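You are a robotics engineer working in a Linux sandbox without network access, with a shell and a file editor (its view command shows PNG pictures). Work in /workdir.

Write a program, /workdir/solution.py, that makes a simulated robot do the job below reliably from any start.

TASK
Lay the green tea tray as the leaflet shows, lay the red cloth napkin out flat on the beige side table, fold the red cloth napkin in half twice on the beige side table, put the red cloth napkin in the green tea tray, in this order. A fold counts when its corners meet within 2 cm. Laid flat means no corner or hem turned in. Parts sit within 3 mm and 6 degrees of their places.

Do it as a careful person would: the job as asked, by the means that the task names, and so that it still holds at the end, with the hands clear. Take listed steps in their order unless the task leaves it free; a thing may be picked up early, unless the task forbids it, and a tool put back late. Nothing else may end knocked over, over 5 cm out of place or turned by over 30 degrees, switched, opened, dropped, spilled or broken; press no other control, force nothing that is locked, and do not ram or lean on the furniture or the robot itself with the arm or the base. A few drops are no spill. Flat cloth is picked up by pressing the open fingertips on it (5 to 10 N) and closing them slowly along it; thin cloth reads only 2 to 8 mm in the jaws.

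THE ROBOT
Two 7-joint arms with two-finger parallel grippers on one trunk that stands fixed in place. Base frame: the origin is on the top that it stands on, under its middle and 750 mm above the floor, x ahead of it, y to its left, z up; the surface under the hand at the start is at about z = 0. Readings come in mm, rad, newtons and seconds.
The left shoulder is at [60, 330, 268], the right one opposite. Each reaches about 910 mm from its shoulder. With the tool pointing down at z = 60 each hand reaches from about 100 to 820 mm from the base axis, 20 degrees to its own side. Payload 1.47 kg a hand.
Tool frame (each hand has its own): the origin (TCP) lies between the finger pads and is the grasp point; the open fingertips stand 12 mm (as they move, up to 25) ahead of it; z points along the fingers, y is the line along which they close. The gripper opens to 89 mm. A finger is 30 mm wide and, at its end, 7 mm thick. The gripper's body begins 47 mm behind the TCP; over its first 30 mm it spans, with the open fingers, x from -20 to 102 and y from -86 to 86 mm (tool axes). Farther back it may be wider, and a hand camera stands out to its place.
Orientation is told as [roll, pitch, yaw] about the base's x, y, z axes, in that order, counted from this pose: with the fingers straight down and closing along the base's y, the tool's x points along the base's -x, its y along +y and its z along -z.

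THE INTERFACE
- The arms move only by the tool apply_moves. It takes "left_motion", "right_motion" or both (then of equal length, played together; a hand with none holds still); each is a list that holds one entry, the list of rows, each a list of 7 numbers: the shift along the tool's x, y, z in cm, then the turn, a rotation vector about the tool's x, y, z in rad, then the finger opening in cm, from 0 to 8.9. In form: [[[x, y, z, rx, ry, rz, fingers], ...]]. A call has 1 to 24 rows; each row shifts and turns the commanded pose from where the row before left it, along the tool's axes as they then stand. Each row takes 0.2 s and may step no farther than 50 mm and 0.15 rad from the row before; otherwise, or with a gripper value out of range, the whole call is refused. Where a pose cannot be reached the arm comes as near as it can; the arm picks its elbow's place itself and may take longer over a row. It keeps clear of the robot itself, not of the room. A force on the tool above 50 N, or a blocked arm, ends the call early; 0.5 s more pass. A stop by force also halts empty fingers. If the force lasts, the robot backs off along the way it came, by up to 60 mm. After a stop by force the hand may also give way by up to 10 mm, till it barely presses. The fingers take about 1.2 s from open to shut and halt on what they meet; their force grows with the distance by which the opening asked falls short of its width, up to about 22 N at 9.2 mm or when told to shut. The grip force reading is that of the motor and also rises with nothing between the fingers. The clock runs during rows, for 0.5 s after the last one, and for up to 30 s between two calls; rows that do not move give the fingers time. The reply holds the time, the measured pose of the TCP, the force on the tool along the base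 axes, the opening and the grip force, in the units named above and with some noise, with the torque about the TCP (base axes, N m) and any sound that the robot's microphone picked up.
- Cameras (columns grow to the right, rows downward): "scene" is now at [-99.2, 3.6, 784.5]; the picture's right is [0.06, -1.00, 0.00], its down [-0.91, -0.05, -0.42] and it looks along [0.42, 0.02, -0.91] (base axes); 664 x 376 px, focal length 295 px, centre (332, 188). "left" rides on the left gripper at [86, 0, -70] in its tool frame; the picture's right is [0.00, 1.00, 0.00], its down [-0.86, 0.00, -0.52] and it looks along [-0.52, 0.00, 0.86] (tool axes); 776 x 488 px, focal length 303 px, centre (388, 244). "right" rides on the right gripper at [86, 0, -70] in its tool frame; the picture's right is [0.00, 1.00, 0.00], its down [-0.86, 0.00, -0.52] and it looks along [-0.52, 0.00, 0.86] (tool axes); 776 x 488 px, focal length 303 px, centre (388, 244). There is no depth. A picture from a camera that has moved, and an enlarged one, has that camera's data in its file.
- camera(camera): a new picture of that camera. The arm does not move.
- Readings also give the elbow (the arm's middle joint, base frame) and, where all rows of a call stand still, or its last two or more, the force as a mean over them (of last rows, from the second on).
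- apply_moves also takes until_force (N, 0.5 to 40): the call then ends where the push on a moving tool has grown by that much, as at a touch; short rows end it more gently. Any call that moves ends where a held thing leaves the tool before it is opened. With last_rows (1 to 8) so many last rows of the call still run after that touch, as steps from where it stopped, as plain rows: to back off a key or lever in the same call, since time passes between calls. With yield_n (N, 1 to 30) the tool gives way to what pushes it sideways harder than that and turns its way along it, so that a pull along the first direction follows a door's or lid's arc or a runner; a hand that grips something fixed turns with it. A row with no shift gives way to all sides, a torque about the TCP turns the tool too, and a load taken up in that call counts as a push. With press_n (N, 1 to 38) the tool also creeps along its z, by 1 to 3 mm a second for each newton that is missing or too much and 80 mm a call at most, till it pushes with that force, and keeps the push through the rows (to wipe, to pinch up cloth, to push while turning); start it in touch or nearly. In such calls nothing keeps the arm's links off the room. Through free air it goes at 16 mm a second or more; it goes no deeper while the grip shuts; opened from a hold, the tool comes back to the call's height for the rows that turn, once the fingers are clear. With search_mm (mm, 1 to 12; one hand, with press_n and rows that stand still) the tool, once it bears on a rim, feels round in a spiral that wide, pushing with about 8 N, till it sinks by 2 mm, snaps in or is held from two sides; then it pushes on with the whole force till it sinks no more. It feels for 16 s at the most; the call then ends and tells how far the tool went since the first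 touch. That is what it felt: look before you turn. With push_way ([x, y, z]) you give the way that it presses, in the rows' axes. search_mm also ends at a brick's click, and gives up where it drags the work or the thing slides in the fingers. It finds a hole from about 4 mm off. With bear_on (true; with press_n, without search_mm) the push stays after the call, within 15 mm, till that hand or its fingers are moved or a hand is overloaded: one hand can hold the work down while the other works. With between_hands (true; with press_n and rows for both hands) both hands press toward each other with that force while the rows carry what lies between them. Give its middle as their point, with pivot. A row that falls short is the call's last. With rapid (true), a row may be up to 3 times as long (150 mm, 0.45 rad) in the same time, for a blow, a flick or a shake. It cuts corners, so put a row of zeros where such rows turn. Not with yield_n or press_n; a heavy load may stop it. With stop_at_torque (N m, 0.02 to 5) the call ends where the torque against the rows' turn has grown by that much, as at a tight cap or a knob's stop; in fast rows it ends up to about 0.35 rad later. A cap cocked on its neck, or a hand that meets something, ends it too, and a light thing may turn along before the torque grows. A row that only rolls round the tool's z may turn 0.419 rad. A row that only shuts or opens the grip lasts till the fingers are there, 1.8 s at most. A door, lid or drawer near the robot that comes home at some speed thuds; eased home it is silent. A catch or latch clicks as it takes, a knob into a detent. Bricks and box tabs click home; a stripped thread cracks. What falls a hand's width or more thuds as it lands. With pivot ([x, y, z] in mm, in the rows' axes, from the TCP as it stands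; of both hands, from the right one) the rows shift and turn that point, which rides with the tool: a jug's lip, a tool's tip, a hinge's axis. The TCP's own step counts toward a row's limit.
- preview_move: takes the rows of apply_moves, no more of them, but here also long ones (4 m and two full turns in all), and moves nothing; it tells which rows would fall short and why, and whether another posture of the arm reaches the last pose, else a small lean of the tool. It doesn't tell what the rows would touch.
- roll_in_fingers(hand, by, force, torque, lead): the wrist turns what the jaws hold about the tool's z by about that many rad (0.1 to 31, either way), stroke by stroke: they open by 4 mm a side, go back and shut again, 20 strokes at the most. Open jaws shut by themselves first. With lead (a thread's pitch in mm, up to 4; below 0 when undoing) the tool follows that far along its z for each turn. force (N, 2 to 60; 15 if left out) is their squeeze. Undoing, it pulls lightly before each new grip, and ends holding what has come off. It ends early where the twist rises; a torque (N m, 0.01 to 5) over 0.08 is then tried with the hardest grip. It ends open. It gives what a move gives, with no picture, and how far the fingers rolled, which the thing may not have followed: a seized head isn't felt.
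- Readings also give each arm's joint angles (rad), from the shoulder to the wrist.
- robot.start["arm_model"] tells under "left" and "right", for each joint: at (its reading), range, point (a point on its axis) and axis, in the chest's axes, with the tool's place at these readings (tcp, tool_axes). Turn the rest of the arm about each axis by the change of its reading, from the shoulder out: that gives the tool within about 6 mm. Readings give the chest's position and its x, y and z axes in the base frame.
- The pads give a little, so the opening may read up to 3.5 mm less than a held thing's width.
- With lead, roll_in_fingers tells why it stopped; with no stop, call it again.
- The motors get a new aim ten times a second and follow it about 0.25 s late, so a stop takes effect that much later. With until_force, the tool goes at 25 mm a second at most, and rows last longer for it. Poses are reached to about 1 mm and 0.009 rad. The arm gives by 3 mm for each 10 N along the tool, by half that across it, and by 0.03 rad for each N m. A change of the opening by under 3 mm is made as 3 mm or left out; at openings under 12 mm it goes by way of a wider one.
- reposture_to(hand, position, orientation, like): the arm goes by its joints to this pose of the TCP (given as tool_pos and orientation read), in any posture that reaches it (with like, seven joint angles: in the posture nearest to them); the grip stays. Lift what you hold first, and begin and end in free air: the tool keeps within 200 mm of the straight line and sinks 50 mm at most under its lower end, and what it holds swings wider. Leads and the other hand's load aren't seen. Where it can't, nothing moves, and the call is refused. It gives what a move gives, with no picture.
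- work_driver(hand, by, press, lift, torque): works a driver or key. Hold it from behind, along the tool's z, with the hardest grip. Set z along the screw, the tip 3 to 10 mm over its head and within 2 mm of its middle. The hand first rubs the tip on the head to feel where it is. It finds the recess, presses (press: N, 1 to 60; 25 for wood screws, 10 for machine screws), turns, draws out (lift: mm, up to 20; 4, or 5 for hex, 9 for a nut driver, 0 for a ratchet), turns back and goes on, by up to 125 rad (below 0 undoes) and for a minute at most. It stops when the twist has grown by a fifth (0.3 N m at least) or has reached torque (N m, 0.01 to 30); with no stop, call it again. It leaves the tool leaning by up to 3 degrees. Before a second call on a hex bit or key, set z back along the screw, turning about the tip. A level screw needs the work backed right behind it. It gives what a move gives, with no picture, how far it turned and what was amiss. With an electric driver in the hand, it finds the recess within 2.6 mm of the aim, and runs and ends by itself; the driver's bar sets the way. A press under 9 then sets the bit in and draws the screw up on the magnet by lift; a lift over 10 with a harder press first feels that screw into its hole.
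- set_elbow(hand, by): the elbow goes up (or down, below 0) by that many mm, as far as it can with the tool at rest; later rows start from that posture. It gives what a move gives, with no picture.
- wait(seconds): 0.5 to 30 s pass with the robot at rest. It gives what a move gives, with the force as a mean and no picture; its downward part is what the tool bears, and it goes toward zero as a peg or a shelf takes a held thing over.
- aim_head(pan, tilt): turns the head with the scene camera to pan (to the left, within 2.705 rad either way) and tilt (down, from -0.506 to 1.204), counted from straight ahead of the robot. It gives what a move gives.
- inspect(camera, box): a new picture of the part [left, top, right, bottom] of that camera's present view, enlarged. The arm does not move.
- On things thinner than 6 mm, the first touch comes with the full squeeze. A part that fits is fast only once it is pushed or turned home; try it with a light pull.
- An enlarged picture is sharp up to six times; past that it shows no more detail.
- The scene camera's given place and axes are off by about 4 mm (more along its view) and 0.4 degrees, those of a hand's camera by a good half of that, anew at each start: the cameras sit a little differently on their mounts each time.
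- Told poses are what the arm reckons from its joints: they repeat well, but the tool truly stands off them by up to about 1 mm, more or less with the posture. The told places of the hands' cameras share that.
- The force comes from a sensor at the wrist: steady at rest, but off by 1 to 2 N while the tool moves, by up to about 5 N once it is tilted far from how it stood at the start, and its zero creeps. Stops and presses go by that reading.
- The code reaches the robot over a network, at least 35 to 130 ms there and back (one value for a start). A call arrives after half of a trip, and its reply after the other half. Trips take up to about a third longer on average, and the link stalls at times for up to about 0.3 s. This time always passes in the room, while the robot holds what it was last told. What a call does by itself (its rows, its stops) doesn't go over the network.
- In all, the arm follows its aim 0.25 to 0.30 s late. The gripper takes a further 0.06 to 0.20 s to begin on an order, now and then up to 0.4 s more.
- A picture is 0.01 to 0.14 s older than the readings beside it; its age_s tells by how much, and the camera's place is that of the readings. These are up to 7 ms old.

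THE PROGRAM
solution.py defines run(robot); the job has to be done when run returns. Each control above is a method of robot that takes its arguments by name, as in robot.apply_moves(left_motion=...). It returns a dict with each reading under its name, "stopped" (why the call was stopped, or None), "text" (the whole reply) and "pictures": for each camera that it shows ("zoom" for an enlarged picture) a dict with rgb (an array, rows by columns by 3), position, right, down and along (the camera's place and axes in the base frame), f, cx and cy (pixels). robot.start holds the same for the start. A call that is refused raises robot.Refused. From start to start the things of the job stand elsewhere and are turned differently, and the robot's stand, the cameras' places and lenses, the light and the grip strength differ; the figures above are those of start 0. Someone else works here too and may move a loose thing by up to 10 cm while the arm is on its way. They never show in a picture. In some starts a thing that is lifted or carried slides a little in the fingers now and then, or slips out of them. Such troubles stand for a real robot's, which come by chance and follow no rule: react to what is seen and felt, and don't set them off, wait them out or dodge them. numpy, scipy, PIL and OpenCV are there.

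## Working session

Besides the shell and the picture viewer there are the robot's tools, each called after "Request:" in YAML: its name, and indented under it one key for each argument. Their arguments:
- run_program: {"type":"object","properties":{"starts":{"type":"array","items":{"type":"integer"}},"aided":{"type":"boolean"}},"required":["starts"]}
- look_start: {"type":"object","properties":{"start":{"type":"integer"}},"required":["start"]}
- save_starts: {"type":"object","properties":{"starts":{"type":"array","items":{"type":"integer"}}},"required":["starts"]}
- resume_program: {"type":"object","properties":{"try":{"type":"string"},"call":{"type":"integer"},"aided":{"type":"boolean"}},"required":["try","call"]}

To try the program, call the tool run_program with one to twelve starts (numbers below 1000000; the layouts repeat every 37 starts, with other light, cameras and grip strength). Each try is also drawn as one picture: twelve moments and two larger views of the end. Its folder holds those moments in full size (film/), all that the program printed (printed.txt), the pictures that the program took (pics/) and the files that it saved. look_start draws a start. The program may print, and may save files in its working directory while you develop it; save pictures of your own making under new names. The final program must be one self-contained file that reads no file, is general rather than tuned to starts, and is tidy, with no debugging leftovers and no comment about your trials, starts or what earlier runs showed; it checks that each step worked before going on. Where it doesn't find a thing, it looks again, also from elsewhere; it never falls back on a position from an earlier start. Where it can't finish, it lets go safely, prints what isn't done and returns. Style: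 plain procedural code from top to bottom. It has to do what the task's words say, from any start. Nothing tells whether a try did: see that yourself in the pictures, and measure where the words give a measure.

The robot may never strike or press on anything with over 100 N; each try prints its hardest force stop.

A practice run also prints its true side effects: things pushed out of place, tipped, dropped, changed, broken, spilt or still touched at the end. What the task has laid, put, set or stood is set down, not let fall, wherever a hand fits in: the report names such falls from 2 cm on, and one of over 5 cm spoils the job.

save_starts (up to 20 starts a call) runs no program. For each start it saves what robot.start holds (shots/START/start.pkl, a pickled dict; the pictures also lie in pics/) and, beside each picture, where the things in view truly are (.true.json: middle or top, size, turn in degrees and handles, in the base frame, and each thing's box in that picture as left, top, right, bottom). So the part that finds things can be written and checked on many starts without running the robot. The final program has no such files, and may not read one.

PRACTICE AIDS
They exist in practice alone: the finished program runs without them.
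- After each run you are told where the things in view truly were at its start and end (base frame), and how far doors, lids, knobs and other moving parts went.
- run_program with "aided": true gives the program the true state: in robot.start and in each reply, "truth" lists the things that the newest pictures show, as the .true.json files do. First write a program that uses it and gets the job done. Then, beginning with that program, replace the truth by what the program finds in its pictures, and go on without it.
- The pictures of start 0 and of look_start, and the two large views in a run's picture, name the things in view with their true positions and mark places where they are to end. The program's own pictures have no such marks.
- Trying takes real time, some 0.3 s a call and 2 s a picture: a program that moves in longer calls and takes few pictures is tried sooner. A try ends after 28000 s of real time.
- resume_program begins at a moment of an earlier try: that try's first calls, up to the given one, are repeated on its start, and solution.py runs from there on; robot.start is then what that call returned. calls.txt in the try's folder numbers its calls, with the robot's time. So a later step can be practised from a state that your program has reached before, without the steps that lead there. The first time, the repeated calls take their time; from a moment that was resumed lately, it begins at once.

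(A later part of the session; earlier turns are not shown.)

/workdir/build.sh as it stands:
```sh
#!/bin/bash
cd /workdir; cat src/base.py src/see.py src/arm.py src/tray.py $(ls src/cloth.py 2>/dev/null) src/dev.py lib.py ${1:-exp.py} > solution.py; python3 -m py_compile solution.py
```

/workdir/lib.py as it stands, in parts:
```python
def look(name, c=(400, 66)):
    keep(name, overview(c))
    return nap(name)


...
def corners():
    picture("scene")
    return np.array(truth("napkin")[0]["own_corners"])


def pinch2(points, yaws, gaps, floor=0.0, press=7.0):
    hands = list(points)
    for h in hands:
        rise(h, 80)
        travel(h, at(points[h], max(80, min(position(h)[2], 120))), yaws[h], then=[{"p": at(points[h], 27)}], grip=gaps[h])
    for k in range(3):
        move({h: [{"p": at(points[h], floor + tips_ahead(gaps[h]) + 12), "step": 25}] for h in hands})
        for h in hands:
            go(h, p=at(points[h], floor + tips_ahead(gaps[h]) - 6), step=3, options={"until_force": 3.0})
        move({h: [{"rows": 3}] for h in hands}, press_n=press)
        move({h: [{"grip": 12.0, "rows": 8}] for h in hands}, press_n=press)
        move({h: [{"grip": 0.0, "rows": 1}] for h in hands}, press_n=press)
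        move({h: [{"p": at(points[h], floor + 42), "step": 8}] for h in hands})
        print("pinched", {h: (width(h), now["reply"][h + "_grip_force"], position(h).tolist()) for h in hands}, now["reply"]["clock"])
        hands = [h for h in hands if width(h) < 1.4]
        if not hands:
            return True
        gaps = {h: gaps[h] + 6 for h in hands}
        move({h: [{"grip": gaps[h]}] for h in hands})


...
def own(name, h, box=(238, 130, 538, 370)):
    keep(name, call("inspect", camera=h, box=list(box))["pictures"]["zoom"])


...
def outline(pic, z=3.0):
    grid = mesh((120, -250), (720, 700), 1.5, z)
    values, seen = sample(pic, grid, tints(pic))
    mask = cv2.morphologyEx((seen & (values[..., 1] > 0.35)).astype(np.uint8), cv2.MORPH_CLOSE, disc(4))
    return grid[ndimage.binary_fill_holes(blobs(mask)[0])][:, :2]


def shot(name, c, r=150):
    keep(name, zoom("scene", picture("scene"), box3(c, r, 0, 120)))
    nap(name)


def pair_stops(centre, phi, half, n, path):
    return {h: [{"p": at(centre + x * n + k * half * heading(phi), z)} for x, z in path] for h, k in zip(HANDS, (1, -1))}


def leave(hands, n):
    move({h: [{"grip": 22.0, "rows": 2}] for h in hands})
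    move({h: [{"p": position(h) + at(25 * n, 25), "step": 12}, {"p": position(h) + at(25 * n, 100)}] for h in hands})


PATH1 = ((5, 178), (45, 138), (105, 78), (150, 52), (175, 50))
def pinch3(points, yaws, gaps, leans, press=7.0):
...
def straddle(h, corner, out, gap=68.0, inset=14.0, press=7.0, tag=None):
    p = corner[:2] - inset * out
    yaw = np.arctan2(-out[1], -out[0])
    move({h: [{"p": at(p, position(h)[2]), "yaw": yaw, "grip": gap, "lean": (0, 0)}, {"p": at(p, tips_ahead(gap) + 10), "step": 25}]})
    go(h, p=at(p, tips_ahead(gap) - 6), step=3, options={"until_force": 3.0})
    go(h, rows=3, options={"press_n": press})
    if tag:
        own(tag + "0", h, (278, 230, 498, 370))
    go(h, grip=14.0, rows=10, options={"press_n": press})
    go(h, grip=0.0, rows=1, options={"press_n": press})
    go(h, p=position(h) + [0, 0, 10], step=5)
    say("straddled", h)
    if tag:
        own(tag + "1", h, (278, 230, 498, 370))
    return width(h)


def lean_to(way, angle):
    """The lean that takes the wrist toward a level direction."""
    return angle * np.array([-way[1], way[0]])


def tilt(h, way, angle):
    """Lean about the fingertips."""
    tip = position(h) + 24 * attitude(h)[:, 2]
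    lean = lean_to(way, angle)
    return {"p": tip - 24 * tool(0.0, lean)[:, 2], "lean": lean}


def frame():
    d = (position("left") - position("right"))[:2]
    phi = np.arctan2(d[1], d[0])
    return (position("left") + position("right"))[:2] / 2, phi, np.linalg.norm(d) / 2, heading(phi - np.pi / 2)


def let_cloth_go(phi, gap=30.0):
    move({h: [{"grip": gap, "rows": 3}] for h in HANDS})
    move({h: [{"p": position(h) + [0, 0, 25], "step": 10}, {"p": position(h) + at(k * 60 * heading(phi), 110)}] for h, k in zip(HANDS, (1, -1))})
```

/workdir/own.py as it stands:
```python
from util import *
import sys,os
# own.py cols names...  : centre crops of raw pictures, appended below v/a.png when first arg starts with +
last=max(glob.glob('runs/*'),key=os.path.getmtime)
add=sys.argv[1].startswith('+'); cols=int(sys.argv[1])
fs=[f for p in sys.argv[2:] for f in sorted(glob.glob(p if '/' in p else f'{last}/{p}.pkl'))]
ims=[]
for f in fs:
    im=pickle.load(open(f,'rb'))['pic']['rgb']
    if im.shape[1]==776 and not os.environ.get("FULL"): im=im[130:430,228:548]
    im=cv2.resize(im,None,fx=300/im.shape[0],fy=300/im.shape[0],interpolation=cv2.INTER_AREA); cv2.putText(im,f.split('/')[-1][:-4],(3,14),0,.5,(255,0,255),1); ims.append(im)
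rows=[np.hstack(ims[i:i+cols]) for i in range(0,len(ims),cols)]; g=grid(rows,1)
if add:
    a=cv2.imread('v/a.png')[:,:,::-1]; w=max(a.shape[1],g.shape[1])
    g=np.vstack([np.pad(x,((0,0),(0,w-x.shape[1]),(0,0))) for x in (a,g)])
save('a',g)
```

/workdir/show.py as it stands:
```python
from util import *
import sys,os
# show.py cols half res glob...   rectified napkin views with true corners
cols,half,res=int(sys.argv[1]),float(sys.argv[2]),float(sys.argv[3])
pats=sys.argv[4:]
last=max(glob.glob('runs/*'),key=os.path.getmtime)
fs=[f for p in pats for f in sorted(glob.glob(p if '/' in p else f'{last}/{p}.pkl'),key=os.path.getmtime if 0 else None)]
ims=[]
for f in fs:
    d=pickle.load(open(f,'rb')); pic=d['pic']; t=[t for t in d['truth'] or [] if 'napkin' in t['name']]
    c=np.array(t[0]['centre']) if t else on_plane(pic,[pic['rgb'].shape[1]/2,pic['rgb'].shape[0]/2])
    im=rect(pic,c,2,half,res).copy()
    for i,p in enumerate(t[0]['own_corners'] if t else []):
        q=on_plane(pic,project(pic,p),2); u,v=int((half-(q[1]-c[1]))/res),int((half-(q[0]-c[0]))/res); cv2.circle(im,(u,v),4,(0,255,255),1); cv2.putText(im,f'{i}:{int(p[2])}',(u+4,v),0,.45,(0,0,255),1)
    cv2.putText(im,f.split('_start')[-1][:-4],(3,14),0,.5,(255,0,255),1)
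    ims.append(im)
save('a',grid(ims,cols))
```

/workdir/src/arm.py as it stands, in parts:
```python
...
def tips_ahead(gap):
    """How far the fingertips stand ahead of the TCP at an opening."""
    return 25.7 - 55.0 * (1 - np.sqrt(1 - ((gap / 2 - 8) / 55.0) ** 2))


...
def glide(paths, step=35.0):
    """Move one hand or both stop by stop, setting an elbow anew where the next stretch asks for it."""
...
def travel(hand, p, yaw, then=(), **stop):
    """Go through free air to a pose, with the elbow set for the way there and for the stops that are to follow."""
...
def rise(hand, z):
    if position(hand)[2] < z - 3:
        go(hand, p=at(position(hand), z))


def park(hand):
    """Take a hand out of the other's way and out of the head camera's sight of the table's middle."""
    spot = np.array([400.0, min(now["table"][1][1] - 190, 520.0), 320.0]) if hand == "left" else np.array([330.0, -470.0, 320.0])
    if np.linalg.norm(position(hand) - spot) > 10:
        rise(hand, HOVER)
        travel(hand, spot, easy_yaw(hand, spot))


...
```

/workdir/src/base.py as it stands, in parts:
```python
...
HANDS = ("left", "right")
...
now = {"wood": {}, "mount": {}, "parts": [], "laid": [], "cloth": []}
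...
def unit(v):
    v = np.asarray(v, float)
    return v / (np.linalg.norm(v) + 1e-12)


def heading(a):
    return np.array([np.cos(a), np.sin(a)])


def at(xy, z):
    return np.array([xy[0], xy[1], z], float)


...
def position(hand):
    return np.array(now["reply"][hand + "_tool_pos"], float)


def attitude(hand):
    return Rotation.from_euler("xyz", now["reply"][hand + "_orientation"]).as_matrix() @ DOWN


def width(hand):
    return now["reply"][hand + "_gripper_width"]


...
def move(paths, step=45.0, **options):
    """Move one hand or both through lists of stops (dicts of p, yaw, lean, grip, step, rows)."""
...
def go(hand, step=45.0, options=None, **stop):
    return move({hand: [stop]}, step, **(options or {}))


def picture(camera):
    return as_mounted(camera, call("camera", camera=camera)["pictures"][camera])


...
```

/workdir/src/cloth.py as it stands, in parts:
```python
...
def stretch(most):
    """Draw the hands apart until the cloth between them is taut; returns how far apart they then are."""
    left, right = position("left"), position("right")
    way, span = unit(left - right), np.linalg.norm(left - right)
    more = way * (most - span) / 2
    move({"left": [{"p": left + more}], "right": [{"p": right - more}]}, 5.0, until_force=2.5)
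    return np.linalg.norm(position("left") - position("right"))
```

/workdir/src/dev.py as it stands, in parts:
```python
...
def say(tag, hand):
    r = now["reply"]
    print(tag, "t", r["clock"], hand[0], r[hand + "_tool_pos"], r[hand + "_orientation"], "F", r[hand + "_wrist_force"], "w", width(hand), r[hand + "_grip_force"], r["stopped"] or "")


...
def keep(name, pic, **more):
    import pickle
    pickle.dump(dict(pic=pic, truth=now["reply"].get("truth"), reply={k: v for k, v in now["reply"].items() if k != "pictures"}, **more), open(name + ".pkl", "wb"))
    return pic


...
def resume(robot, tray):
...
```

```bash
cd /workdir
python3 - <<'E'
s=open('lib.py').read()
s=s.replace('''    go(h, grip=14.0, rows=10, options={"press_n": press})
    go(h, grip=0.0, rows=1, options={"press_n": press})
''','''    go(h, grip=14.0, rows=10, options={"press_n": press})
    squeeze([h], press)
''')
s=s.replace('''        move({h: [{"grip": 0.0, "rows": 1}] for h in hands}, press_n=press)
''','''        squeeze(hands, press)
''')
s+='''

def squeeze(hands, press=7.0):
    for _ in range(3):
        move({h: [{"grip": 6.0}] for h in hands}, press_n=press)
        move({h: [{"grip": 0.0}] for h in hands})
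        hands = [h for h in hands if now["reply"][h + "_grip_force"] < 15]
        if not hands:
            return
'''
open('lib.py','w').write(s)
E
cat > exp.py <<'E'

def run(robot):
    resume(robot, (372, -434))
    a, b = np.array([421.0, 148.0]), np.array([439.0, -3.0])
    u = unit(a - b)
    phi = np.arctan2(u[1], u[0])
    n = heading(phi - np.pi / 2)
    park("left")
    c = corners()
    B = (c[1] + c[2])[:2] / 2
    outB, outA = unit(n - u), unit(n + u)
    rise("right", 80)
    travel("right", at(B - 14 * outB, 80), np.arctan2(-outB[1], -outB[0]), then=[{"p": at(B, 25)}], grip=74.0)
    straddle("right", B, outB, gap=74.0, inset=17.0)
    move({"right": [tilt("right", -u, 0.4)]})
    A = np.array([578.0, 171.0])
    yawA = np.arctan2(-outA[1], -outA[0])
    travel("left", at(A + 60 * u, 130), yawA, then=[{"p": at(A, 25)}], grip=74.0)
    pic = keep("a_see", picture("left"))
    pts = outline(pic)
    near = pts[np.linalg.norm(pts - A, axis=1) < 70]
    A = n * np.percentile(near @ n, 99) + u * np.percentile(near @ u, 99)
    go("left", p=at(A - 14 * outA, 70), step=10, options={"until_force": 6.0})
    straddle("left", A, outA, gap=74.0, inset=15.0)
    move({"left": [tilt("left", u, 0.2)], "right": [tilt("right", -u, 0.2)]})
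    print("GRIPPED", now["reply"]["clock"])
    mid, phi, half, n = frame()
    c = corners(); print(c, half)
    T = (c[0] + c[3])[:2] / 2
    goal = T - 10 * unit(-n - heading(phi)) + half * heading(phi)
    glide(pair_stops(mid, phi, half, n, ((-15, 70), (-60, 120))), 20)
    glide(pair_stops((mid + goal) / 2, phi, half, n, ((20, 145),)), 20)
    shot("mid", goal + 75 * n)
    glide(pair_stops(goal, phi, half, n, ((100, 130), (60, 95), (40, 60))), 20)
    shot("upper", goal + 75 * n)
    own("upper_r", "right"); own("upper_l", "left")
    let_cloth_go(phi)
    look("done", goal + 75 * n)
E
./build.sh
```

```text
(no output)
```

Request:
resume_program:
  try: "runs/034_start2"
  call: 421
  aided: true

```text
start 2: the program ran to its end; ended at 770 s after 40 calls; force stops 0; side effects: none; picture: runs/052_start2/film.png
truly, at the start (base frame, mm): wooden cup holder middle [394.0, 416.0, 8.0], turned -95.0 degrees; white tea beaker middle [663.0, 183.0, 38.0], turned -81.0 degrees; wooden cup holder middle [434.0, 253.0, 8.0], turned -144.0 degrees; white tea beaker middle [650.0, 344.0, 38.0], turned 70.0 degrees; brass sugar pot middle [401.0, 145.0, 24.0], turned -94.0 degrees; sugar pot lid middle [567.0, 171.0, 15.0], turned -111.0 degrees; red cloth napkin middle [244.0, 211.0, 25.0], its own corners [[282.0, 228.0, 1.0], [317.0, 132.0, 1.0], [291.0, 229.0, 40.0], [139.0, 255.0, 2.0]], 19% lying open; beige side table top [347.0, -104.0, 0.0], turned -90.0 degrees; tea tray top [372.0, -434.0, 4.0], turned -90.0 degrees; green tea tray middle [372.0, -434.0, 10.0], turned -90.0 degrees
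truly, at the end (base frame, mm): wooden cup holder middle [479.0, -356.0, 12.0], turned -35.0 degrees; white tea beaker middle [481.0, -513.0, 47.0], turned 13.0 degrees; wooden cup holder middle [480.0, -513.0, 12.0], turned -64.0 degrees; white tea beaker middle [480.0, -355.0, 47.0], turned 142.0 degrees; brass sugar pot middle [480.0, -434.0, 28.0], turned 172.0 degrees; sugar pot lid middle [480.0, -434.0, 60.0], turned 156.0 degrees; red cloth napkin middle [349.0, 39.0, 10.0], its own corners [[319.0, -41.0, 1.0], [306.0, -64.0, 3.0], [370.0, -29.0, 9.0], [315.0, -29.0, 3.0]], 22% lying open; beige side table top [347.0, -104.0, 0.0], turned -90.0 degrees; tea tray top [373.0, -434.0, 4.0], turned -90.0 degrees; green tea tray middle [373.0, -434.0, 10.0], turned -90.0 degrees; tea tray leaflet middle [649.0, -489.0, 133.0], turned -91.0 degrees
straddled t 727.3 r [583.5, 38.5, 31.3] [-0.003, 0.0, 2.473] F [0.5, -0.3, 0.1] w 2.3 23.1 
straddled t 748.4 l [574.6, 147.6, 31.1] [0.0, 0.0, -2.239] F [0.1, -1.0, -0.5] w 1.9 23.3 
GRIPPED 750.1
[[318. -41.   2.]
 [593.  28.  23.]
 [595.  31.   4.]
 [315. -29.   3.]] 59.80936381537594
mid nap [[318, -41, 2], [483, 0, 137], [485, 2, 118], [315, -29, 3]] top 151.0 open 0.26 {}
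upper nap [[318, -41, 2], [373, -28, 52], [374, -26, 33], [315, -29, 4]] top 66.0 open 0.2 {}
done nap [[319, -41, 1], [306, -64, 3], [370, -29, 9], [315, -29, 3]] top 57.0 open 0.22 {}
```

```bash
cd /workdir; python3 show.py 3 130 0.7 done; python3 own.py +4 mid upper upper_r upper_l
```

```text
(no output)
```

View /workdir/v/a.png

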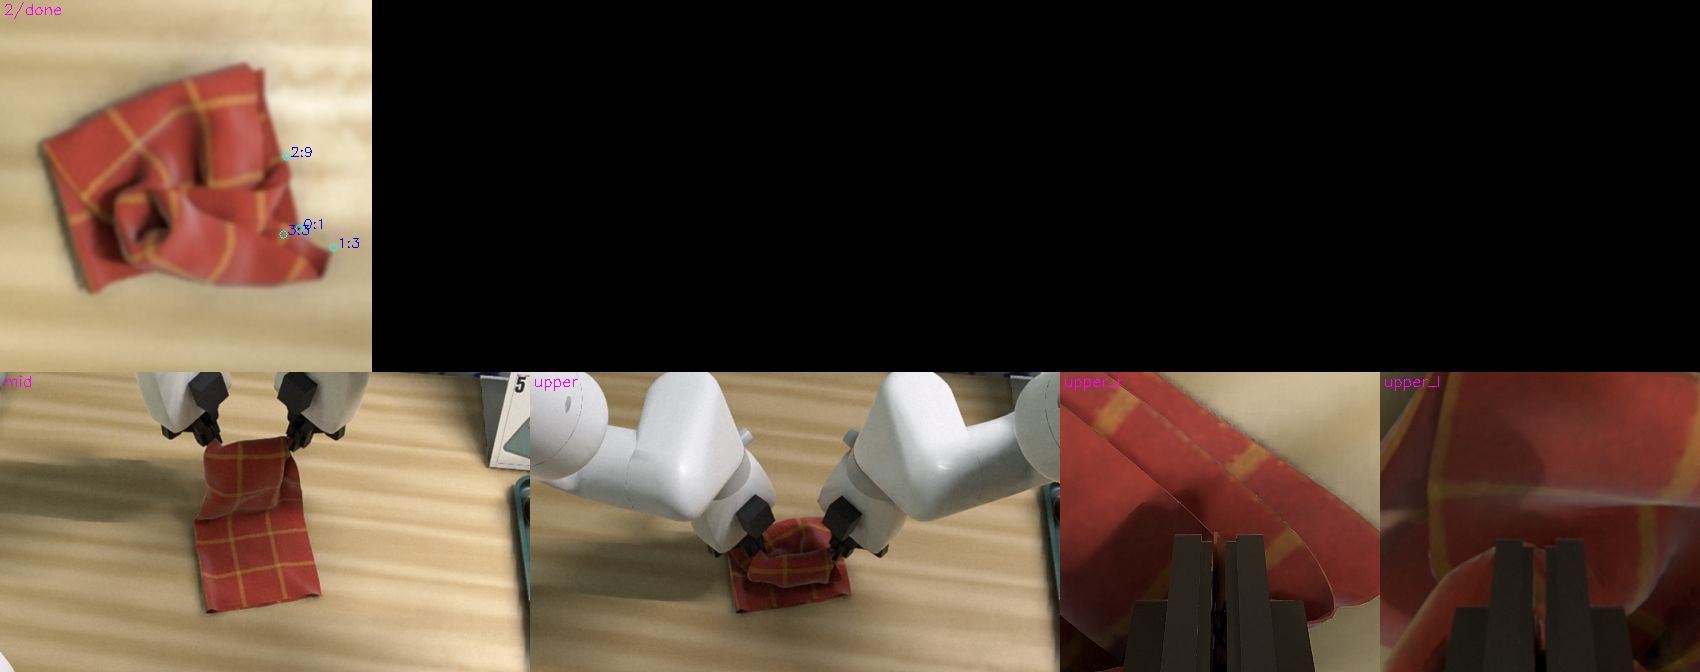

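```bash
cd /workdir; grep " 750.1 s" runs/052_start2/calls.txt
cat > exp.py <<'E'

def run(robot):
    resume(robot, (372, -434))
    mid, phi, half, n = frame()
    glide(pair_stops(mid, phi, half, n, ((-15, 100), (-30, 220))), 25)
    print("taut", stretch(165), width("left"), width("right"))
    mid, phi, half, n = frame()
    half -= 1.5
    F = np.array([570.0, 65.0])
    glide(pair_stops(F, phi, half, n, ((0, 335),)), 25)
    shot("hang", F)
    glide(pair_stops(F, phi, half, n, ((-10, 305), (-50, 270), (-110, 215), (-175, 160))), 20)
    shot("lower0", F - 60 * n)
    glide(pair_stops(F, phi, half, n, ((-220, 130), (-270, 130))), 20)
    shot("lower1", F - 120 * n)
    glide(pair_stops(F, phi, half, n, ((-240, 160), (-200, 160))), 20)
    c = corners()
    T = (c[0] + c[3])[:2] / 2
    goal = T - 10 * unit(n - heading(phi)) + half * heading(phi)
    print("goal", goal, (goal - F) @ n)
    glide(pair_stops(goal, phi, half, n, ((-110, 155), (-75, 135), (-40, 95))), 20)
    shot("mid", F - 120 * n)
    keep("mid_l", picture("left")); keep("mid_r", picture("right"))
    glide(pair_stops(goal, phi, half, n, ((-10, 58), (0, 38))), 15)
    shot("upper", F - 120 * n)
    let_cloth_go(phi)
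    look("done", goal - 75 * n)
E
./build.sh
```

```text
443 750.1 s apply_moves
```

Request:
resume_program:
  try: "runs/052_start2"
  call: 443
  aided: true

```text
start 2: the program ran to its end; ended at 785 s after 35 calls; force stops 0; side effects: none; picture: runs/053_start2/film.png
truly, at the start (base frame, mm): wooden cup holder middle [394.0, 416.0, 8.0], turned -95.0 degrees; white tea beaker middle [663.0, 183.0, 38.0], turned -81.0 degrees; wooden cup holder middle [434.0, 253.0, 8.0], turned -144.0 degrees; white tea beaker middle [650.0, 344.0, 38.0], turned 70.0 degrees; brass sugar pot middle [401.0, 145.0, 24.0], turned -94.0 degrees; sugar pot lid middle [567.0, 171.0, 15.0], turned -111.0 degrees; red cloth napkin middle [244.0, 211.0, 25.0], its own corners [[282.0, 228.0, 1.0], [317.0, 132.0, 1.0], [291.0, 229.0, 40.0], [139.0, 255.0, 2.0]], 19% lying open; beige side table top [347.0, -104.0, 0.0], turned -90.0 degrees; tea tray top [372.0, -434.0, 4.0], turned -90.0 degrees; green tea tray middle [372.0, -434.0, 10.0], turned -90.0 degrees
truly, at the end (base frame, mm): wooden cup holder middle [479.0, -356.0, 12.0], turned -35.0 degrees; white tea beaker middle [481.0, -513.0, 47.0], turned 13.0 degrees; wooden cup holder middle [480.0, -513.0, 12.0], turned -64.0 degrees; white tea beaker middle [480.0, -355.0, 47.0], turned 142.0 degrees; brass sugar pot middle [480.0, -434.0, 28.0], turned 172.0 degrees; sugar pot lid middle [480.0, -434.0, 60.0], turned 156.0 degrees; red cloth napkin middle [401.0, 24.0, 6.0], its own corners [[473.0, -50.0, 9.0], [495.0, -15.0, 21.0], [481.0, -28.0, 1.0], [494.0, -14.0, 1.0]], 26% lying open; beige side table top [347.0, -104.0, 0.0], turned -90.0 degrees; tea tray top [373.0,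 -434.0, 4.0], turned -90.0 degrees; green tea tray middle [373.0, -434.0, 10.0], turned -90.0 degrees; tea tray leaflet middle [649.0, -489.0, 133.0], turned -91.0 degrees
taut 126.50667966554177 1.9 2.3
hang nap [[561, -19, 56], [585, -2, 327], [587, 0, 308], [540, -4, 54]] top 338.0 open 0.09 {}
lower0 nap [[500, -42, 8], [411, -17, 150], [412, -15, 133], [527, -8, 1]] top 162.0 open 0.25 {}
lower1 nap [[466, -52, 9], [317, -25, 121], [318, -23, 103], [490, -18, 1]] top 133.0 open 0.34 {}
goal [464.80956764  32.91718175] -107.63571310138134
mid nap [[473, -50, 9], [440, -38, 86], [441, -35, 68], [493, -14, 1]] top 100.0 open 0.27 {}
upper nap [[473, -50, 9], [479, -33, 29], [481, -31, 11], [493, -14, 1]] top 48.0 open 0.26 {}
done nap [[473, -50, 9], [495, -15, 21], [481, -28, 1], [494, -14, 1]] top 30.0 open 0.26 {}
```

```bash
cd /workdir; python3 show.py 3 130 0.7 done; python3 own.py +3 hang lower0 lower1 mid upper mid_r
```

```text
(no output)
```

View /workdir/v/a.png

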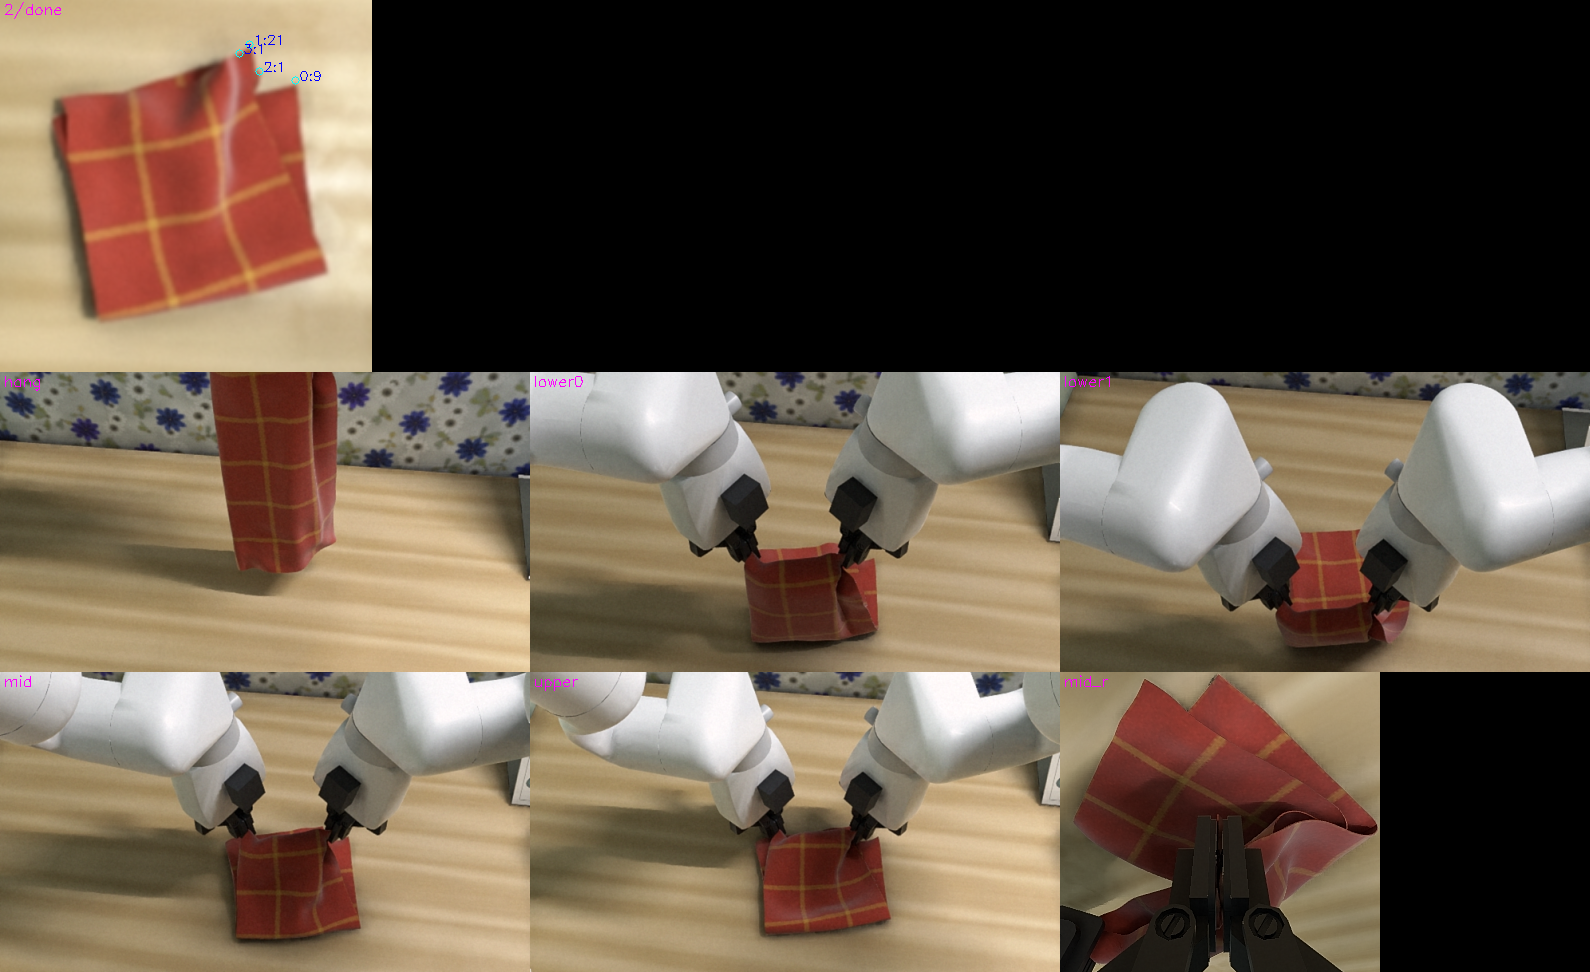

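```bash
cd /workdir
cat >> lib.py <<'E'


def flat_pinch(h, p, yaw, gap, press=7.0, lift=10.0, floor=0.0):
    move({h: [{"p": at(p, position(h)[2]), "yaw": yaw, "grip": gap, "lean": (0, 0)}, {"p": at(p, floor + tips_ahead(gap) + 16), "step": 25}]})
    go(h, p=at(p, floor + tips_ahead(gap) - 6), step=3, options={"until_force": 3.0})
    go(h, rows=3, options={"press_n": press})
    go(h, grip=14.0, rows=int(gap / 6), options={"press_n": press})
    squeeze([h], press)
    go(h, p=position(h) + [0, 0, lift], step=6)
    say("pinched", h)


def intake(tag):
    c = corners()
    print(tag, "intake top", round(310 - np.linalg.norm((c[0] - c[1])[:2])), "lower", round(310 - np.linalg.norm((c[2] - c[3])[:2])), c.astype(int).tolist())
    return c


def midline2(u, s=1, inset=10.0, gap=44.0):
    """right hand holds the open side; pinch the spine end with the left and fold"""
    phi = np.arctan2(u[1], u[0])
    own("b", "right")
    move({"right": [tilt("right", -u, 0.45)]})
    tip = (position("right") + 24 * attitude("right")[:, 2])[:2]
    travel("left", at(tip + 190 * u, 130), phi - np.pi, then=[{"p": at(tip + 120 * u, 25)}], grip=gap)
    pts = outline(keep("a_see", picture("left")))
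    n = heading(phi - np.pi / 2)
    near = pts[abs((pts - tip) @ n) < 50]
    A = tip + u * (np.percentile((near - tip) @ u, 99) - inset)
    print("span", np.linalg.norm(A - tip))
    go("left", p=at(A, 70), step=10, options={"until_force": 6.0})
    flat_pinch("left", A, phi - np.pi, gap, floor=3.0)
    move({"left": [tilt("left", u, 0.25)], "right": [tilt("right", -u, 0.25)]})
    print("GRIPPED", now["reply"]["clock"])
    intake("both")
    mid, phi, half, n = frame()
    glide(pair_stops(mid, phi, half, n, ((0, 120), (0, 205))), 25)
    shot("hang", mid)
    F = mid - s * 70 * n
    glide(pair_stops(F, phi, half, s * n, ((0, 205),) + PATH1), 25)
    shot("laid", mid)
    leave(HANDS, s * n)
    look("done", mid)
E
cat > exp.py <<'E'

def run(robot):
    resume(robot, (372, -434))
    a, b = np.array([421.0, 148.0]), np.array([441.0, -3.0])
    u = unit(a - b)
    phi = np.arctan2(u[1], u[0])
    park("left")
    rise("right", 80)
    travel("right", at(b + 28 * u, 80), phi, then=[{"p": at(b, 25)}], grip=80.0)
    flat_pinch("right", b + 28 * u, phi, 80.0, floor=3.0)
    intake("wide")
    midline2(u)
E
./build.sh
```

```text
(no output)
```

Request:
resume_program:
  try: "runs/034_start2"
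  call: 421
  aided: true

```text
start 2: the program ran to its end; ended at 794 s after 45 calls; force stops 0; side effects: none; picture: runs/054_start2/film.png
truly, at the start (base frame, mm): wooden cup holder middle [394.0, 416.0, 8.0], turned -95.0 degrees; white tea beaker middle [663.0, 183.0, 38.0], turned -81.0 degrees; wooden cup holder middle [434.0, 253.0, 8.0], turned -144.0 degrees; white tea beaker middle [650.0, 344.0, 38.0], turned 70.0 degrees; brass sugar pot middle [401.0, 145.0, 24.0], turned -94.0 degrees; sugar pot lid middle [567.0, 171.0, 15.0], turned -111.0 degrees; red cloth napkin middle [244.0, 211.0, 25.0], its own corners [[282.0, 228.0, 1.0], [317.0, 132.0, 1.0], [291.0, 229.0, 40.0], [139.0, 255.0, 2.0]], 19% lying open; beige side table top [347.0, -104.0, 0.0], turned -90.0 degrees; tea tray top [372.0, -434.0, 4.0], turned -90.0 degrees; green tea tray middle [372.0, -434.0, 10.0], turned -90.0 degrees
truly, at the end (base frame, mm): wooden cup holder middle [479.0, -356.0, 12.0], turned -35.0 degrees; white tea beaker middle [481.0, -513.0, 47.0], turned 13.0 degrees; wooden cup holder middle [480.0, -513.0, 12.0], turned -64.0 degrees; white tea beaker middle [480.0, -355.0, 47.0], turned 142.0 degrees; brass sugar pot middle [480.0, -434.0, 28.0], turned 172.0 degrees; sugar pot lid middle [480.0, -434.0, 60.0], turned 156.0 degrees; red cloth napkin middle [499.0, 81.0, 8.0], its own corners [[424.0, -6.0, 5.0], [457.0, 5.0, 1.0], [422.0, 18.0, 3.0], [425.0, 6.0, 7.0]], 26% lying open; beige side table top [347.0, -104.0, 0.0], turned -90.0 degrees; tea tray top [373.0, -434.0, 4.0], turned -90.0 degrees; green tea tray middle [373.0, -434.0, 10.0], turned -90.0 degrees; tea tray leaflet middle [649.0, -489.0, 133.0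], turned -91.0 degrees
pinched t 746.1 r [437.2, 24.6, 33.1] [-0.002, 0.0, 1.705] F [0.2, -0.2, -0.2] w 2.7 20.3 
wide intake top 79 lower 67 [[331, -46, 1], [558, -1, 12], [572, 5, 1], [333, -37, 1]]
span 83.60428570767355
pinched t 766.5 l [427.3, 107.4, 32.3] [0.0, -0.005, -1.438] F [0.0, -0.2, -0.6] w 3.0 20.5 
GRIPPED 767.5
both intake top 73 lower 61 [[325, -31, 1], [558, 12, 13], [572, 21, 1], [327, -22, 1]]
hang nap [[438, 23, 50], [464, 20, 60], [447, 29, 43], [439, 23, 50]] top 221.0 open 0.1 {}
laid nap [[426, -5, 4], [458, 6, 1], [422, 18, 2], [426, 6, 6]] top 66.0 open 0.22 {}
done nap [[424, -6, 5], [457, 5, 1], [422, 18, 3], [425, 6, 7]] top 42.0 open 0.26 {}
```

```bash
cd /workdir; python3 show.py 3 130 0.87 done; mv v/a.png v/s.png; python3 own.py 4 b a_see hang laid; python3 -c "
import cv2,numpy as np
a,b=cv2.imread('v/s.png')[:300,:300],cv2.imread('v/a.png'); a=cv2.resize(a,(300,300)); cv2.imwrite('v/b.png',np.hstack([a,b]))"
cat > exp.py <<'E'

def run(robot):
    resume(robot, (372, -434))
    a, b = np.array([421.0, 148.0]), np.array([441.0, -3.0])
    u = unit(a - b)
    phi = np.arctan2(u[1], u[0])
    park("left")
    rise("right", 80)
    travel("right", at(b + 75 * u, 80), phi, then=[{"p": at(b, 25)}], grip=50.0)
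    flat_pinch("right", b + 75 * u, phi, 50.0, floor=3.0, lift=20)
    intake("seed")
    go("right", p=position("right") - [0, 0, 8], step=6)
    go("right", grip=44.0, rows=3)
    go("right", p=position("right") + [0, 0, 30], step=15)
    intake("released")
    flat_pinch("right", b + 18 * u, phi, 44.0, floor=3.0)
    intake("edge")
    midline2(u)
E
./build.sh
```

```text
(no output)
```

Request:
resume_program:
  try: "runs/034_start2"
  call: 421
  aided: true

```text
start 2: the program ran to its end; ended at 785 s after 53 calls; force stops 0; side effects: none; picture: runs/055_start2/film.png
truly, at the start (base frame, mm): wooden cup holder middle [394.0, 416.0, 8.0], turned -95.0 degrees; white tea beaker middle [663.0, 183.0, 38.0], turned -81.0 degrees; wooden cup holder middle [434.0, 253.0, 8.0], turned -144.0 degrees; white tea beaker middle [650.0, 344.0, 38.0], turned 70.0 degrees; brass sugar pot middle [401.0, 145.0, 24.0], turned -94.0 degrees; sugar pot lid middle [567.0, 171.0, 15.0], turned -111.0 degrees; red cloth napkin middle [244.0, 211.0, 25.0], its own corners [[282.0, 228.0, 1.0], [317.0, 132.0, 1.0], [291.0, 229.0, 40.0], [139.0, 255.0, 2.0]], 19% lying open; beige side table top [347.0, -104.0, 0.0], turned -90.0 degrees; tea tray top [372.0, -434.0, 4.0], turned -90.0 degrees; green tea tray middle [372.0, -434.0, 10.0], turned -90.0 degrees
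truly, at the end (base frame, mm): wooden cup holder middle [479.0, -356.0, 12.0], turned -35.0 degrees; white tea beaker middle [481.0, -513.0, 47.0], turned 13.0 degrees; wooden cup holder middle [480.0, -513.0, 12.0], turned -64.0 degrees; white tea beaker middle [480.0, -355.0, 47.0], turned 142.0 degrees; brass sugar pot middle [480.0, -434.0, 28.0], turned 172.0 degrees; sugar pot lid middle [480.0, -434.0, 60.0], turned 156.0 degrees; red cloth napkin middle [497.0, 76.0, 9.0], its own corners [[427.0, -15.0, 1.0], [454.0, 25.0, 1.0], [422.0, 13.0, 1.0], [428.0, -8.0, 3.0]], 26% lying open; beige side table top [347.0, -104.0, 0.0], turned -90.0 degrees; tea tray top [373.0, -434.0, 4.0], turned -90.0 degrees; green tea tray middle [373.0, -434.0, 10.0], turned -90.0 degrees; tea tray leaflet middle [649.0, -489.0, 133.0], turned -91.0 degrees
pinched t 727.0 r [430.9, 72.1, 41.2] [0.0, 0.0, 1.707] F [0.4, -0.3, -0.1] w 2.3 20.4 
seed intake top 43 lower 42 [[306, -26, 2], [569, 18, 13], [578, 20, 1], [313, -21, 1]]
released intake top 36 lower 36 [[305, -27, 2], [575, 20, 14], [583, 22, 1], [312, -21, 1]]
pinched t 742.4 r [437.9, 15.6, 32.7] [0.005, 0.0, 1.702] F [0.3, -0.1, 0.0] w 2.7 22.6 
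edge intake top 72 lower 56 [[324, -39, 1], [558, 4, 13], [575, 11, 1], [325, -31, 1]]
span 98.94402214548049
pinched t 762.4 l [426.0, 113.7, 32.4] [-0.004, -0.006, -1.44] F [-0.2, 0.0, -0.7] w 2.7 22.6 
GRIPPED 763.4
both intake top 70 lower 55 [[321, -28, 1], [557, 14, 14], [572, 22, 1], [320, -20, 1]]
hang nap [[410, -5, 63], [450, 13, 64], [438, 22, 43], [417, 4, 58]] top 218.0 open 0.09 {}
laid nap [[430, -16, 1], [453, 25, 1], [423, 12, 1], [430, -9, 3]] top 63.0 open 0.21 {}
done nap [[427, -15, 1], [454, 25, 1], [422, 13, 1], [428, -8, 3]] top 35.0 open 0.26 {}
```

```bash
cd /workdir; cat > strip.sh <<'E'
#!/bin/bash
# strip.sh out names... : rectified 'done' + raw pictures in one row -> v/OUT.png
out=$1; shift
python3 show.py 3 130 0.87 done; mv v/a.png v/s.png; python3 own.py 9 "$@"; python3 -c "
import cv2,numpy as np
a,b=cv2.imread('v/s.png')[:298,:298],cv2.imread('v/a.png'); a=cv2.resize(a,(300,300)); cv2.imwrite('v/$out.png',np.hstack([a,b]))"
E
cat > stack.py <<'E'
import cv2,numpy as np,sys
ims=[cv2.imread(f'v/{n}.png') for n in sys.argv[1:]]; w=max(a.shape[1] for a in ims)
g=np.vstack([np.pad(x,((0,0),(0,w-x.shape[1]),(0,0))) for x in ims]); f=min(1,1500/w); cv2.imwrite('v/a.png',cv2.resize(g,None,fx=f,fy=f,interpolation=cv2.INTER_AREA))
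E
chmod +x strip.sh; ./strip.sh c b a_see hang laid; python3 stack.py b c
```

```text
(no output)
```

View /workdir/v/a.png

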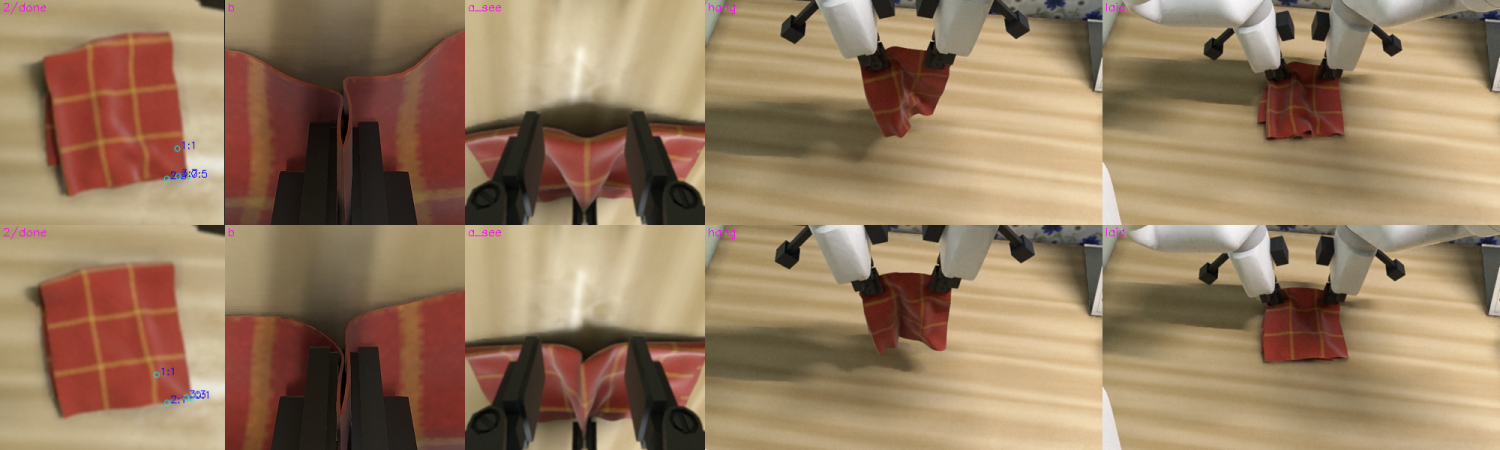

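```bash
cd /workdir
cat >> lib.py <<'E'


def lay2(s=1, path=PATH1, taut=True):
    print("GRIPPED", now["reply"]["clock"])
    intake("both")
    mid, phi, half, n = frame()
    glide(pair_stops(mid, phi, half, n, ((0, 120), (0, 205))), 25)
    if taut:
        print("taut", 2 * half, stretch(170))
        half = frame()[2] - 1
    shot("hang", mid)
    F = mid - s * 70 * n
    glide(pair_stops(F, phi, half, s * n, ((0, 205),) + path), 25)
    shot("laid", mid)
    leave(HANDS, s * n)
    look("done", mid)
E
cat > exp.py <<'E'

def run(robot):
    resume(robot, (372, -434))
    a, b = np.array([421.0, 148.0]), np.array([441.0, -3.0])
    u = unit(a - b)
    phi = np.arctan2(u[1], u[0])
    pinch3({"left": a - 8 * u, "right": b + 12 * u}, {"left": phi - np.pi, "right": phi}, {"left": 64.0, "right": 64.0}, {"left": lean_to(u, 0.13), "right": lean_to(-u, 0.13)})
    own("b", "right"); own("a", "left")
    lay2()
E
./build.sh
```

```text
(no output)
```

Request:
resume_program:
  try: "runs/034_start2"
  call: 421
  aided: true

```text
start 2: the program ran to its end; ended at 752 s after 32 calls; force stops 0; side effects: none; picture: runs/056_start2/film.png
truly, at the start (base frame, mm): wooden cup holder middle [394.0, 416.0, 8.0], turned -95.0 degrees; white tea beaker middle [663.0, 183.0, 38.0], turned -81.0 degrees; wooden cup holder middle [434.0, 253.0, 8.0], turned -144.0 degrees; white tea beaker middle [650.0, 344.0, 38.0], turned 70.0 degrees; brass sugar pot middle [401.0, 145.0, 24.0], turned -94.0 degrees; sugar pot lid middle [567.0, 171.0, 15.0], turned -111.0 degrees; red cloth napkin middle [244.0, 211.0, 25.0], its own corners [[282.0, 228.0, 1.0], [317.0, 132.0, 1.0], [291.0, 229.0, 40.0], [139.0, 255.0, 2.0]], 19% lying open; beige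 side table top [347.0, -104.0, 0.0], turned -90.0 degrees; tea tray top [372.0, -434.0, 4.0], turned -90.0 degrees; green tea tray middle [372.0, -434.0, 10.0], turned -90.0 degrees
truly, at the end (base frame, mm): wooden cup holder middle [479.0, -356.0, 12.0], turned -35.0 degrees; white tea beaker middle [481.0, -513.0, 47.0], turned 13.0 degrees; wooden cup holder middle [480.0, -513.0, 12.0], turned -64.0 degrees; white tea beaker middle [480.0, -355.0, 47.0], turned 142.0 degrees; brass sugar pot middle [480.0, -434.0, 28.0], turned 172.0 degrees; sugar pot lid middle [480.0, -434.0, 60.0], turned 156.0 degrees; red cloth napkin middle [486.0, 74.0, 8.0], its own corners [[430.0, -27.0, 1.0], [458.0, 24.0, 8.0], [457.0, 9.0, 1.0], [434.0, -20.0, 1.0]], 27% lying open; beige side table top [347.0, -104.0, 0.0], turned -90.0 degrees; tea tray top [373.0, -434.0, 4.0], turned -90.0 degrees; green tea tray middle [373.0, -434.0, 10.0], turned -90.0 degrees; tea tray leaflet middle [649.0, -489.0, 133.0], turned -91.0 degrees
pinched {'left': (10.3, 23.3, [419.4, 140.3, 37.0]), 'right': (2.7, 21.5, [438.9, 8.1, 37.6])} 731.3
GRIPPED 731.3
both intake top 62 lower 47 [[321, -33, 1], [563, 21, 15], [580, 30, 1], [323, -28, 1]]
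taut 133.63042318274685 138.15589021102213
hang nap [[428, -17, 54], [463, 8, 58], [448, 20, 23], [425, -5, 56]] top 206.0 open 0.09 {}
laid nap [[430, -27, 1], [459, 24, 8], [457, 10, 1], [434, -19, 1]] top 51.0 open 0.24 {}
done nap [[430, -27, 1], [458, 24, 8], [457, 9, 1], [434, -20, 1]] top 36.0 open 0.27 {}
```

```bash
cd /workdir; ./strip.sh b b a hang laid
cat > exp.py <<'E'

def run(robot):
    resume(robot, (372, -434))
    a, b = np.array([421.0, 148.0]), np.array([441.0, -3.0])
    u = unit(a - b)
    phi = np.arctan2(u[1], u[0])
    n = heading(phi - np.pi / 2)
    park("left")
    rise("right", 80)
    travel("right", at(b + 15 * u, 80), phi, then=[{"p": at(b, 25)}], grip=66.0)
    flat_pinch("right", b + 15 * u, phi, 66.0, floor=3.0, lift=6)
    intake("wide")
    own("b", "right")
    move({"right": [tilt("right", -n, 0.5)]})
    tip = (position("right") + 24 * attitude("right")[:, 2])[:2]
    travel("left", at(tip + 200 * u, 130), phi - np.pi, then=[{"p": at(tip + 120 * u, 25)}], grip=60.0)
    pts = outline(keep("a", picture("left")))
    near = pts[abs((pts - tip) @ n) < 30]
    A = tip + u * max(np.percentile((near - tip) @ u, 99) - 8, 120)
    print("span", np.linalg.norm(A - tip))
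    go("left", p=at(A, 70), step=10, options={"until_force": 6.0})
    flat_pinch("left", A, phi - np.pi, 60.0, floor=3.0, lift=6)
    move({"left": [tilt("left", n, 0.25)], "right": [tilt("right", -n, 0.25)]})
    print("GRIPPED", now["reply"]["clock"])
    intake("both")
    def both(x, z, apart=0.0):
        return {h: [{"p": start[h] + at(x * n + k * apart * u, z - 35)}] for h, k in zip(HANDS, (1, -1))}
    start = {h: position(h) for h in HANDS}
    for x, z in ((0, 120), (-70, 205)):
        glide(both(x, z), 25)
    move(both(-70, 205, 12), 4.0, until_force=2.5)
    apart = ((position("left") - position("right")) - (start["left"] - start["right"]))[:2] @ u / 2 - 1
    print("apart", apart)
    shot("hang", A)
    for x, z in PATH1:
        glide(both(x - 70, z, apart), 25)
    shot("laid", A)
    leave(HANDS, n)
    look("done", (a + b) / 2)
E
./build.sh
```

```text
(no output)
```

Request:
resume_program:
  try: "runs/034_start2"
  call: 421
  aided: true

```text
start 2: the program ran to its end; ended at 798 s after 50 calls; force stops 0; side effects: none; picture: runs/057_start2/film.png
truly, at the start (base frame, mm): wooden cup holder middle [394.0, 416.0, 8.0], turned -95.0 degrees; white tea beaker middle [663.0, 183.0, 38.0], turned -81.0 degrees; wooden cup holder middle [434.0, 253.0, 8.0], turned -144.0 degrees; white tea beaker middle [650.0, 344.0, 38.0], turned 70.0 degrees; brass sugar pot middle [401.0, 145.0, 24.0], turned -94.0 degrees; sugar pot lid middle [567.0, 171.0, 15.0], turned -111.0 degrees; red cloth napkin middle [244.0, 211.0, 25.0], its own corners [[282.0, 228.0, 1.0], [317.0, 132.0, 1.0], [291.0, 229.0, 40.0], [139.0, 255.0, 2.0]], 19% lying open; beige side table top [347.0, -104.0, 0.0], turned -90.0 degrees; tea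 tray top [372.0, -434.0, 4.0], turned -90.0 degrees; green tea tray middle [372.0, -434.0, 10.0], turned -90.0 degrees
truly, at the end (base frame, mm): wooden cup holder middle [479.0, -356.0, 12.0], turned -35.0 degrees; white tea beaker middle [481.0, -513.0, 47.0], turned 13.0 degrees; wooden cup holder middle [480.0, -513.0, 12.0], turned -64.0 degrees; white tea beaker middle [480.0, -355.0, 47.0], turned 142.0 degrees; brass sugar pot middle [480.0, -434.0, 28.0], turned 172.0 degrees; sugar pot lid middle [480.0, -434.0, 60.0], turned 156.0 degrees; red cloth napkin middle [494.0, 78.0, 4.0], its own corners [[428.0, -13.0, 2.0], [451.0, -7.0, 1.0], [425.0, -1.0, 2.0], [433.0, -8.0, 2.0]], 26% lying open; beige side table top [347.0, -104.0, 0.0], turned -90.0 degrees; tea tray top [373.0, -434.0, 4.0], turned -90.0 degrees; green tea tray middle [373.0, -434.0, 10.0], turned -90.0 degrees; tea tray leaflet middle [649.0, -489.0, 133.0], turned -91.0 degrees
pinched t 740.6 r [438.6, 11.9, 28.6] [0.002, 0.0, 1.7] F [0.2, -0.1, 0.0] w 2.7 22.6 
wide intake top 72 lower 63 [[325, -45, 2], [559, -2, 13], [573, 5, 1], [330, -38, 1]]
span 119.99999999999923
pinched t 774.5 l [422.8, 130.8, 28.3] [0.005, -0.002, -1.447] F [0.0, -3.1, -0.7] w 2.7 23.1 
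GRIPPED 775.8
both intake top 65 lower 52 [[320, -27, 2], [561, 16, 15], [577, 23, 1], [323, -23, 1]]
apart -0.19675020821202682
hang nap [[357, -16, 49], [392, -3, 55], [381, -1, 36], [355, -7, 49]] top 204.0 open 0.09 {}
laid nap [[428, -13, 2], [451, -7, 1], [425, -1, 2], [433, -8, 2]] top 49.0 open 0.21 {}
done nap [[428, -13, 2], [451, -7, 1], [425, -1, 2], [433, -8, 2]] top 28.0 open 0.26 {}
```

```bash
cd /workdir; ./strip.sh c b a hang laid; python3 stack.py b c
```

```text
(no output)
```

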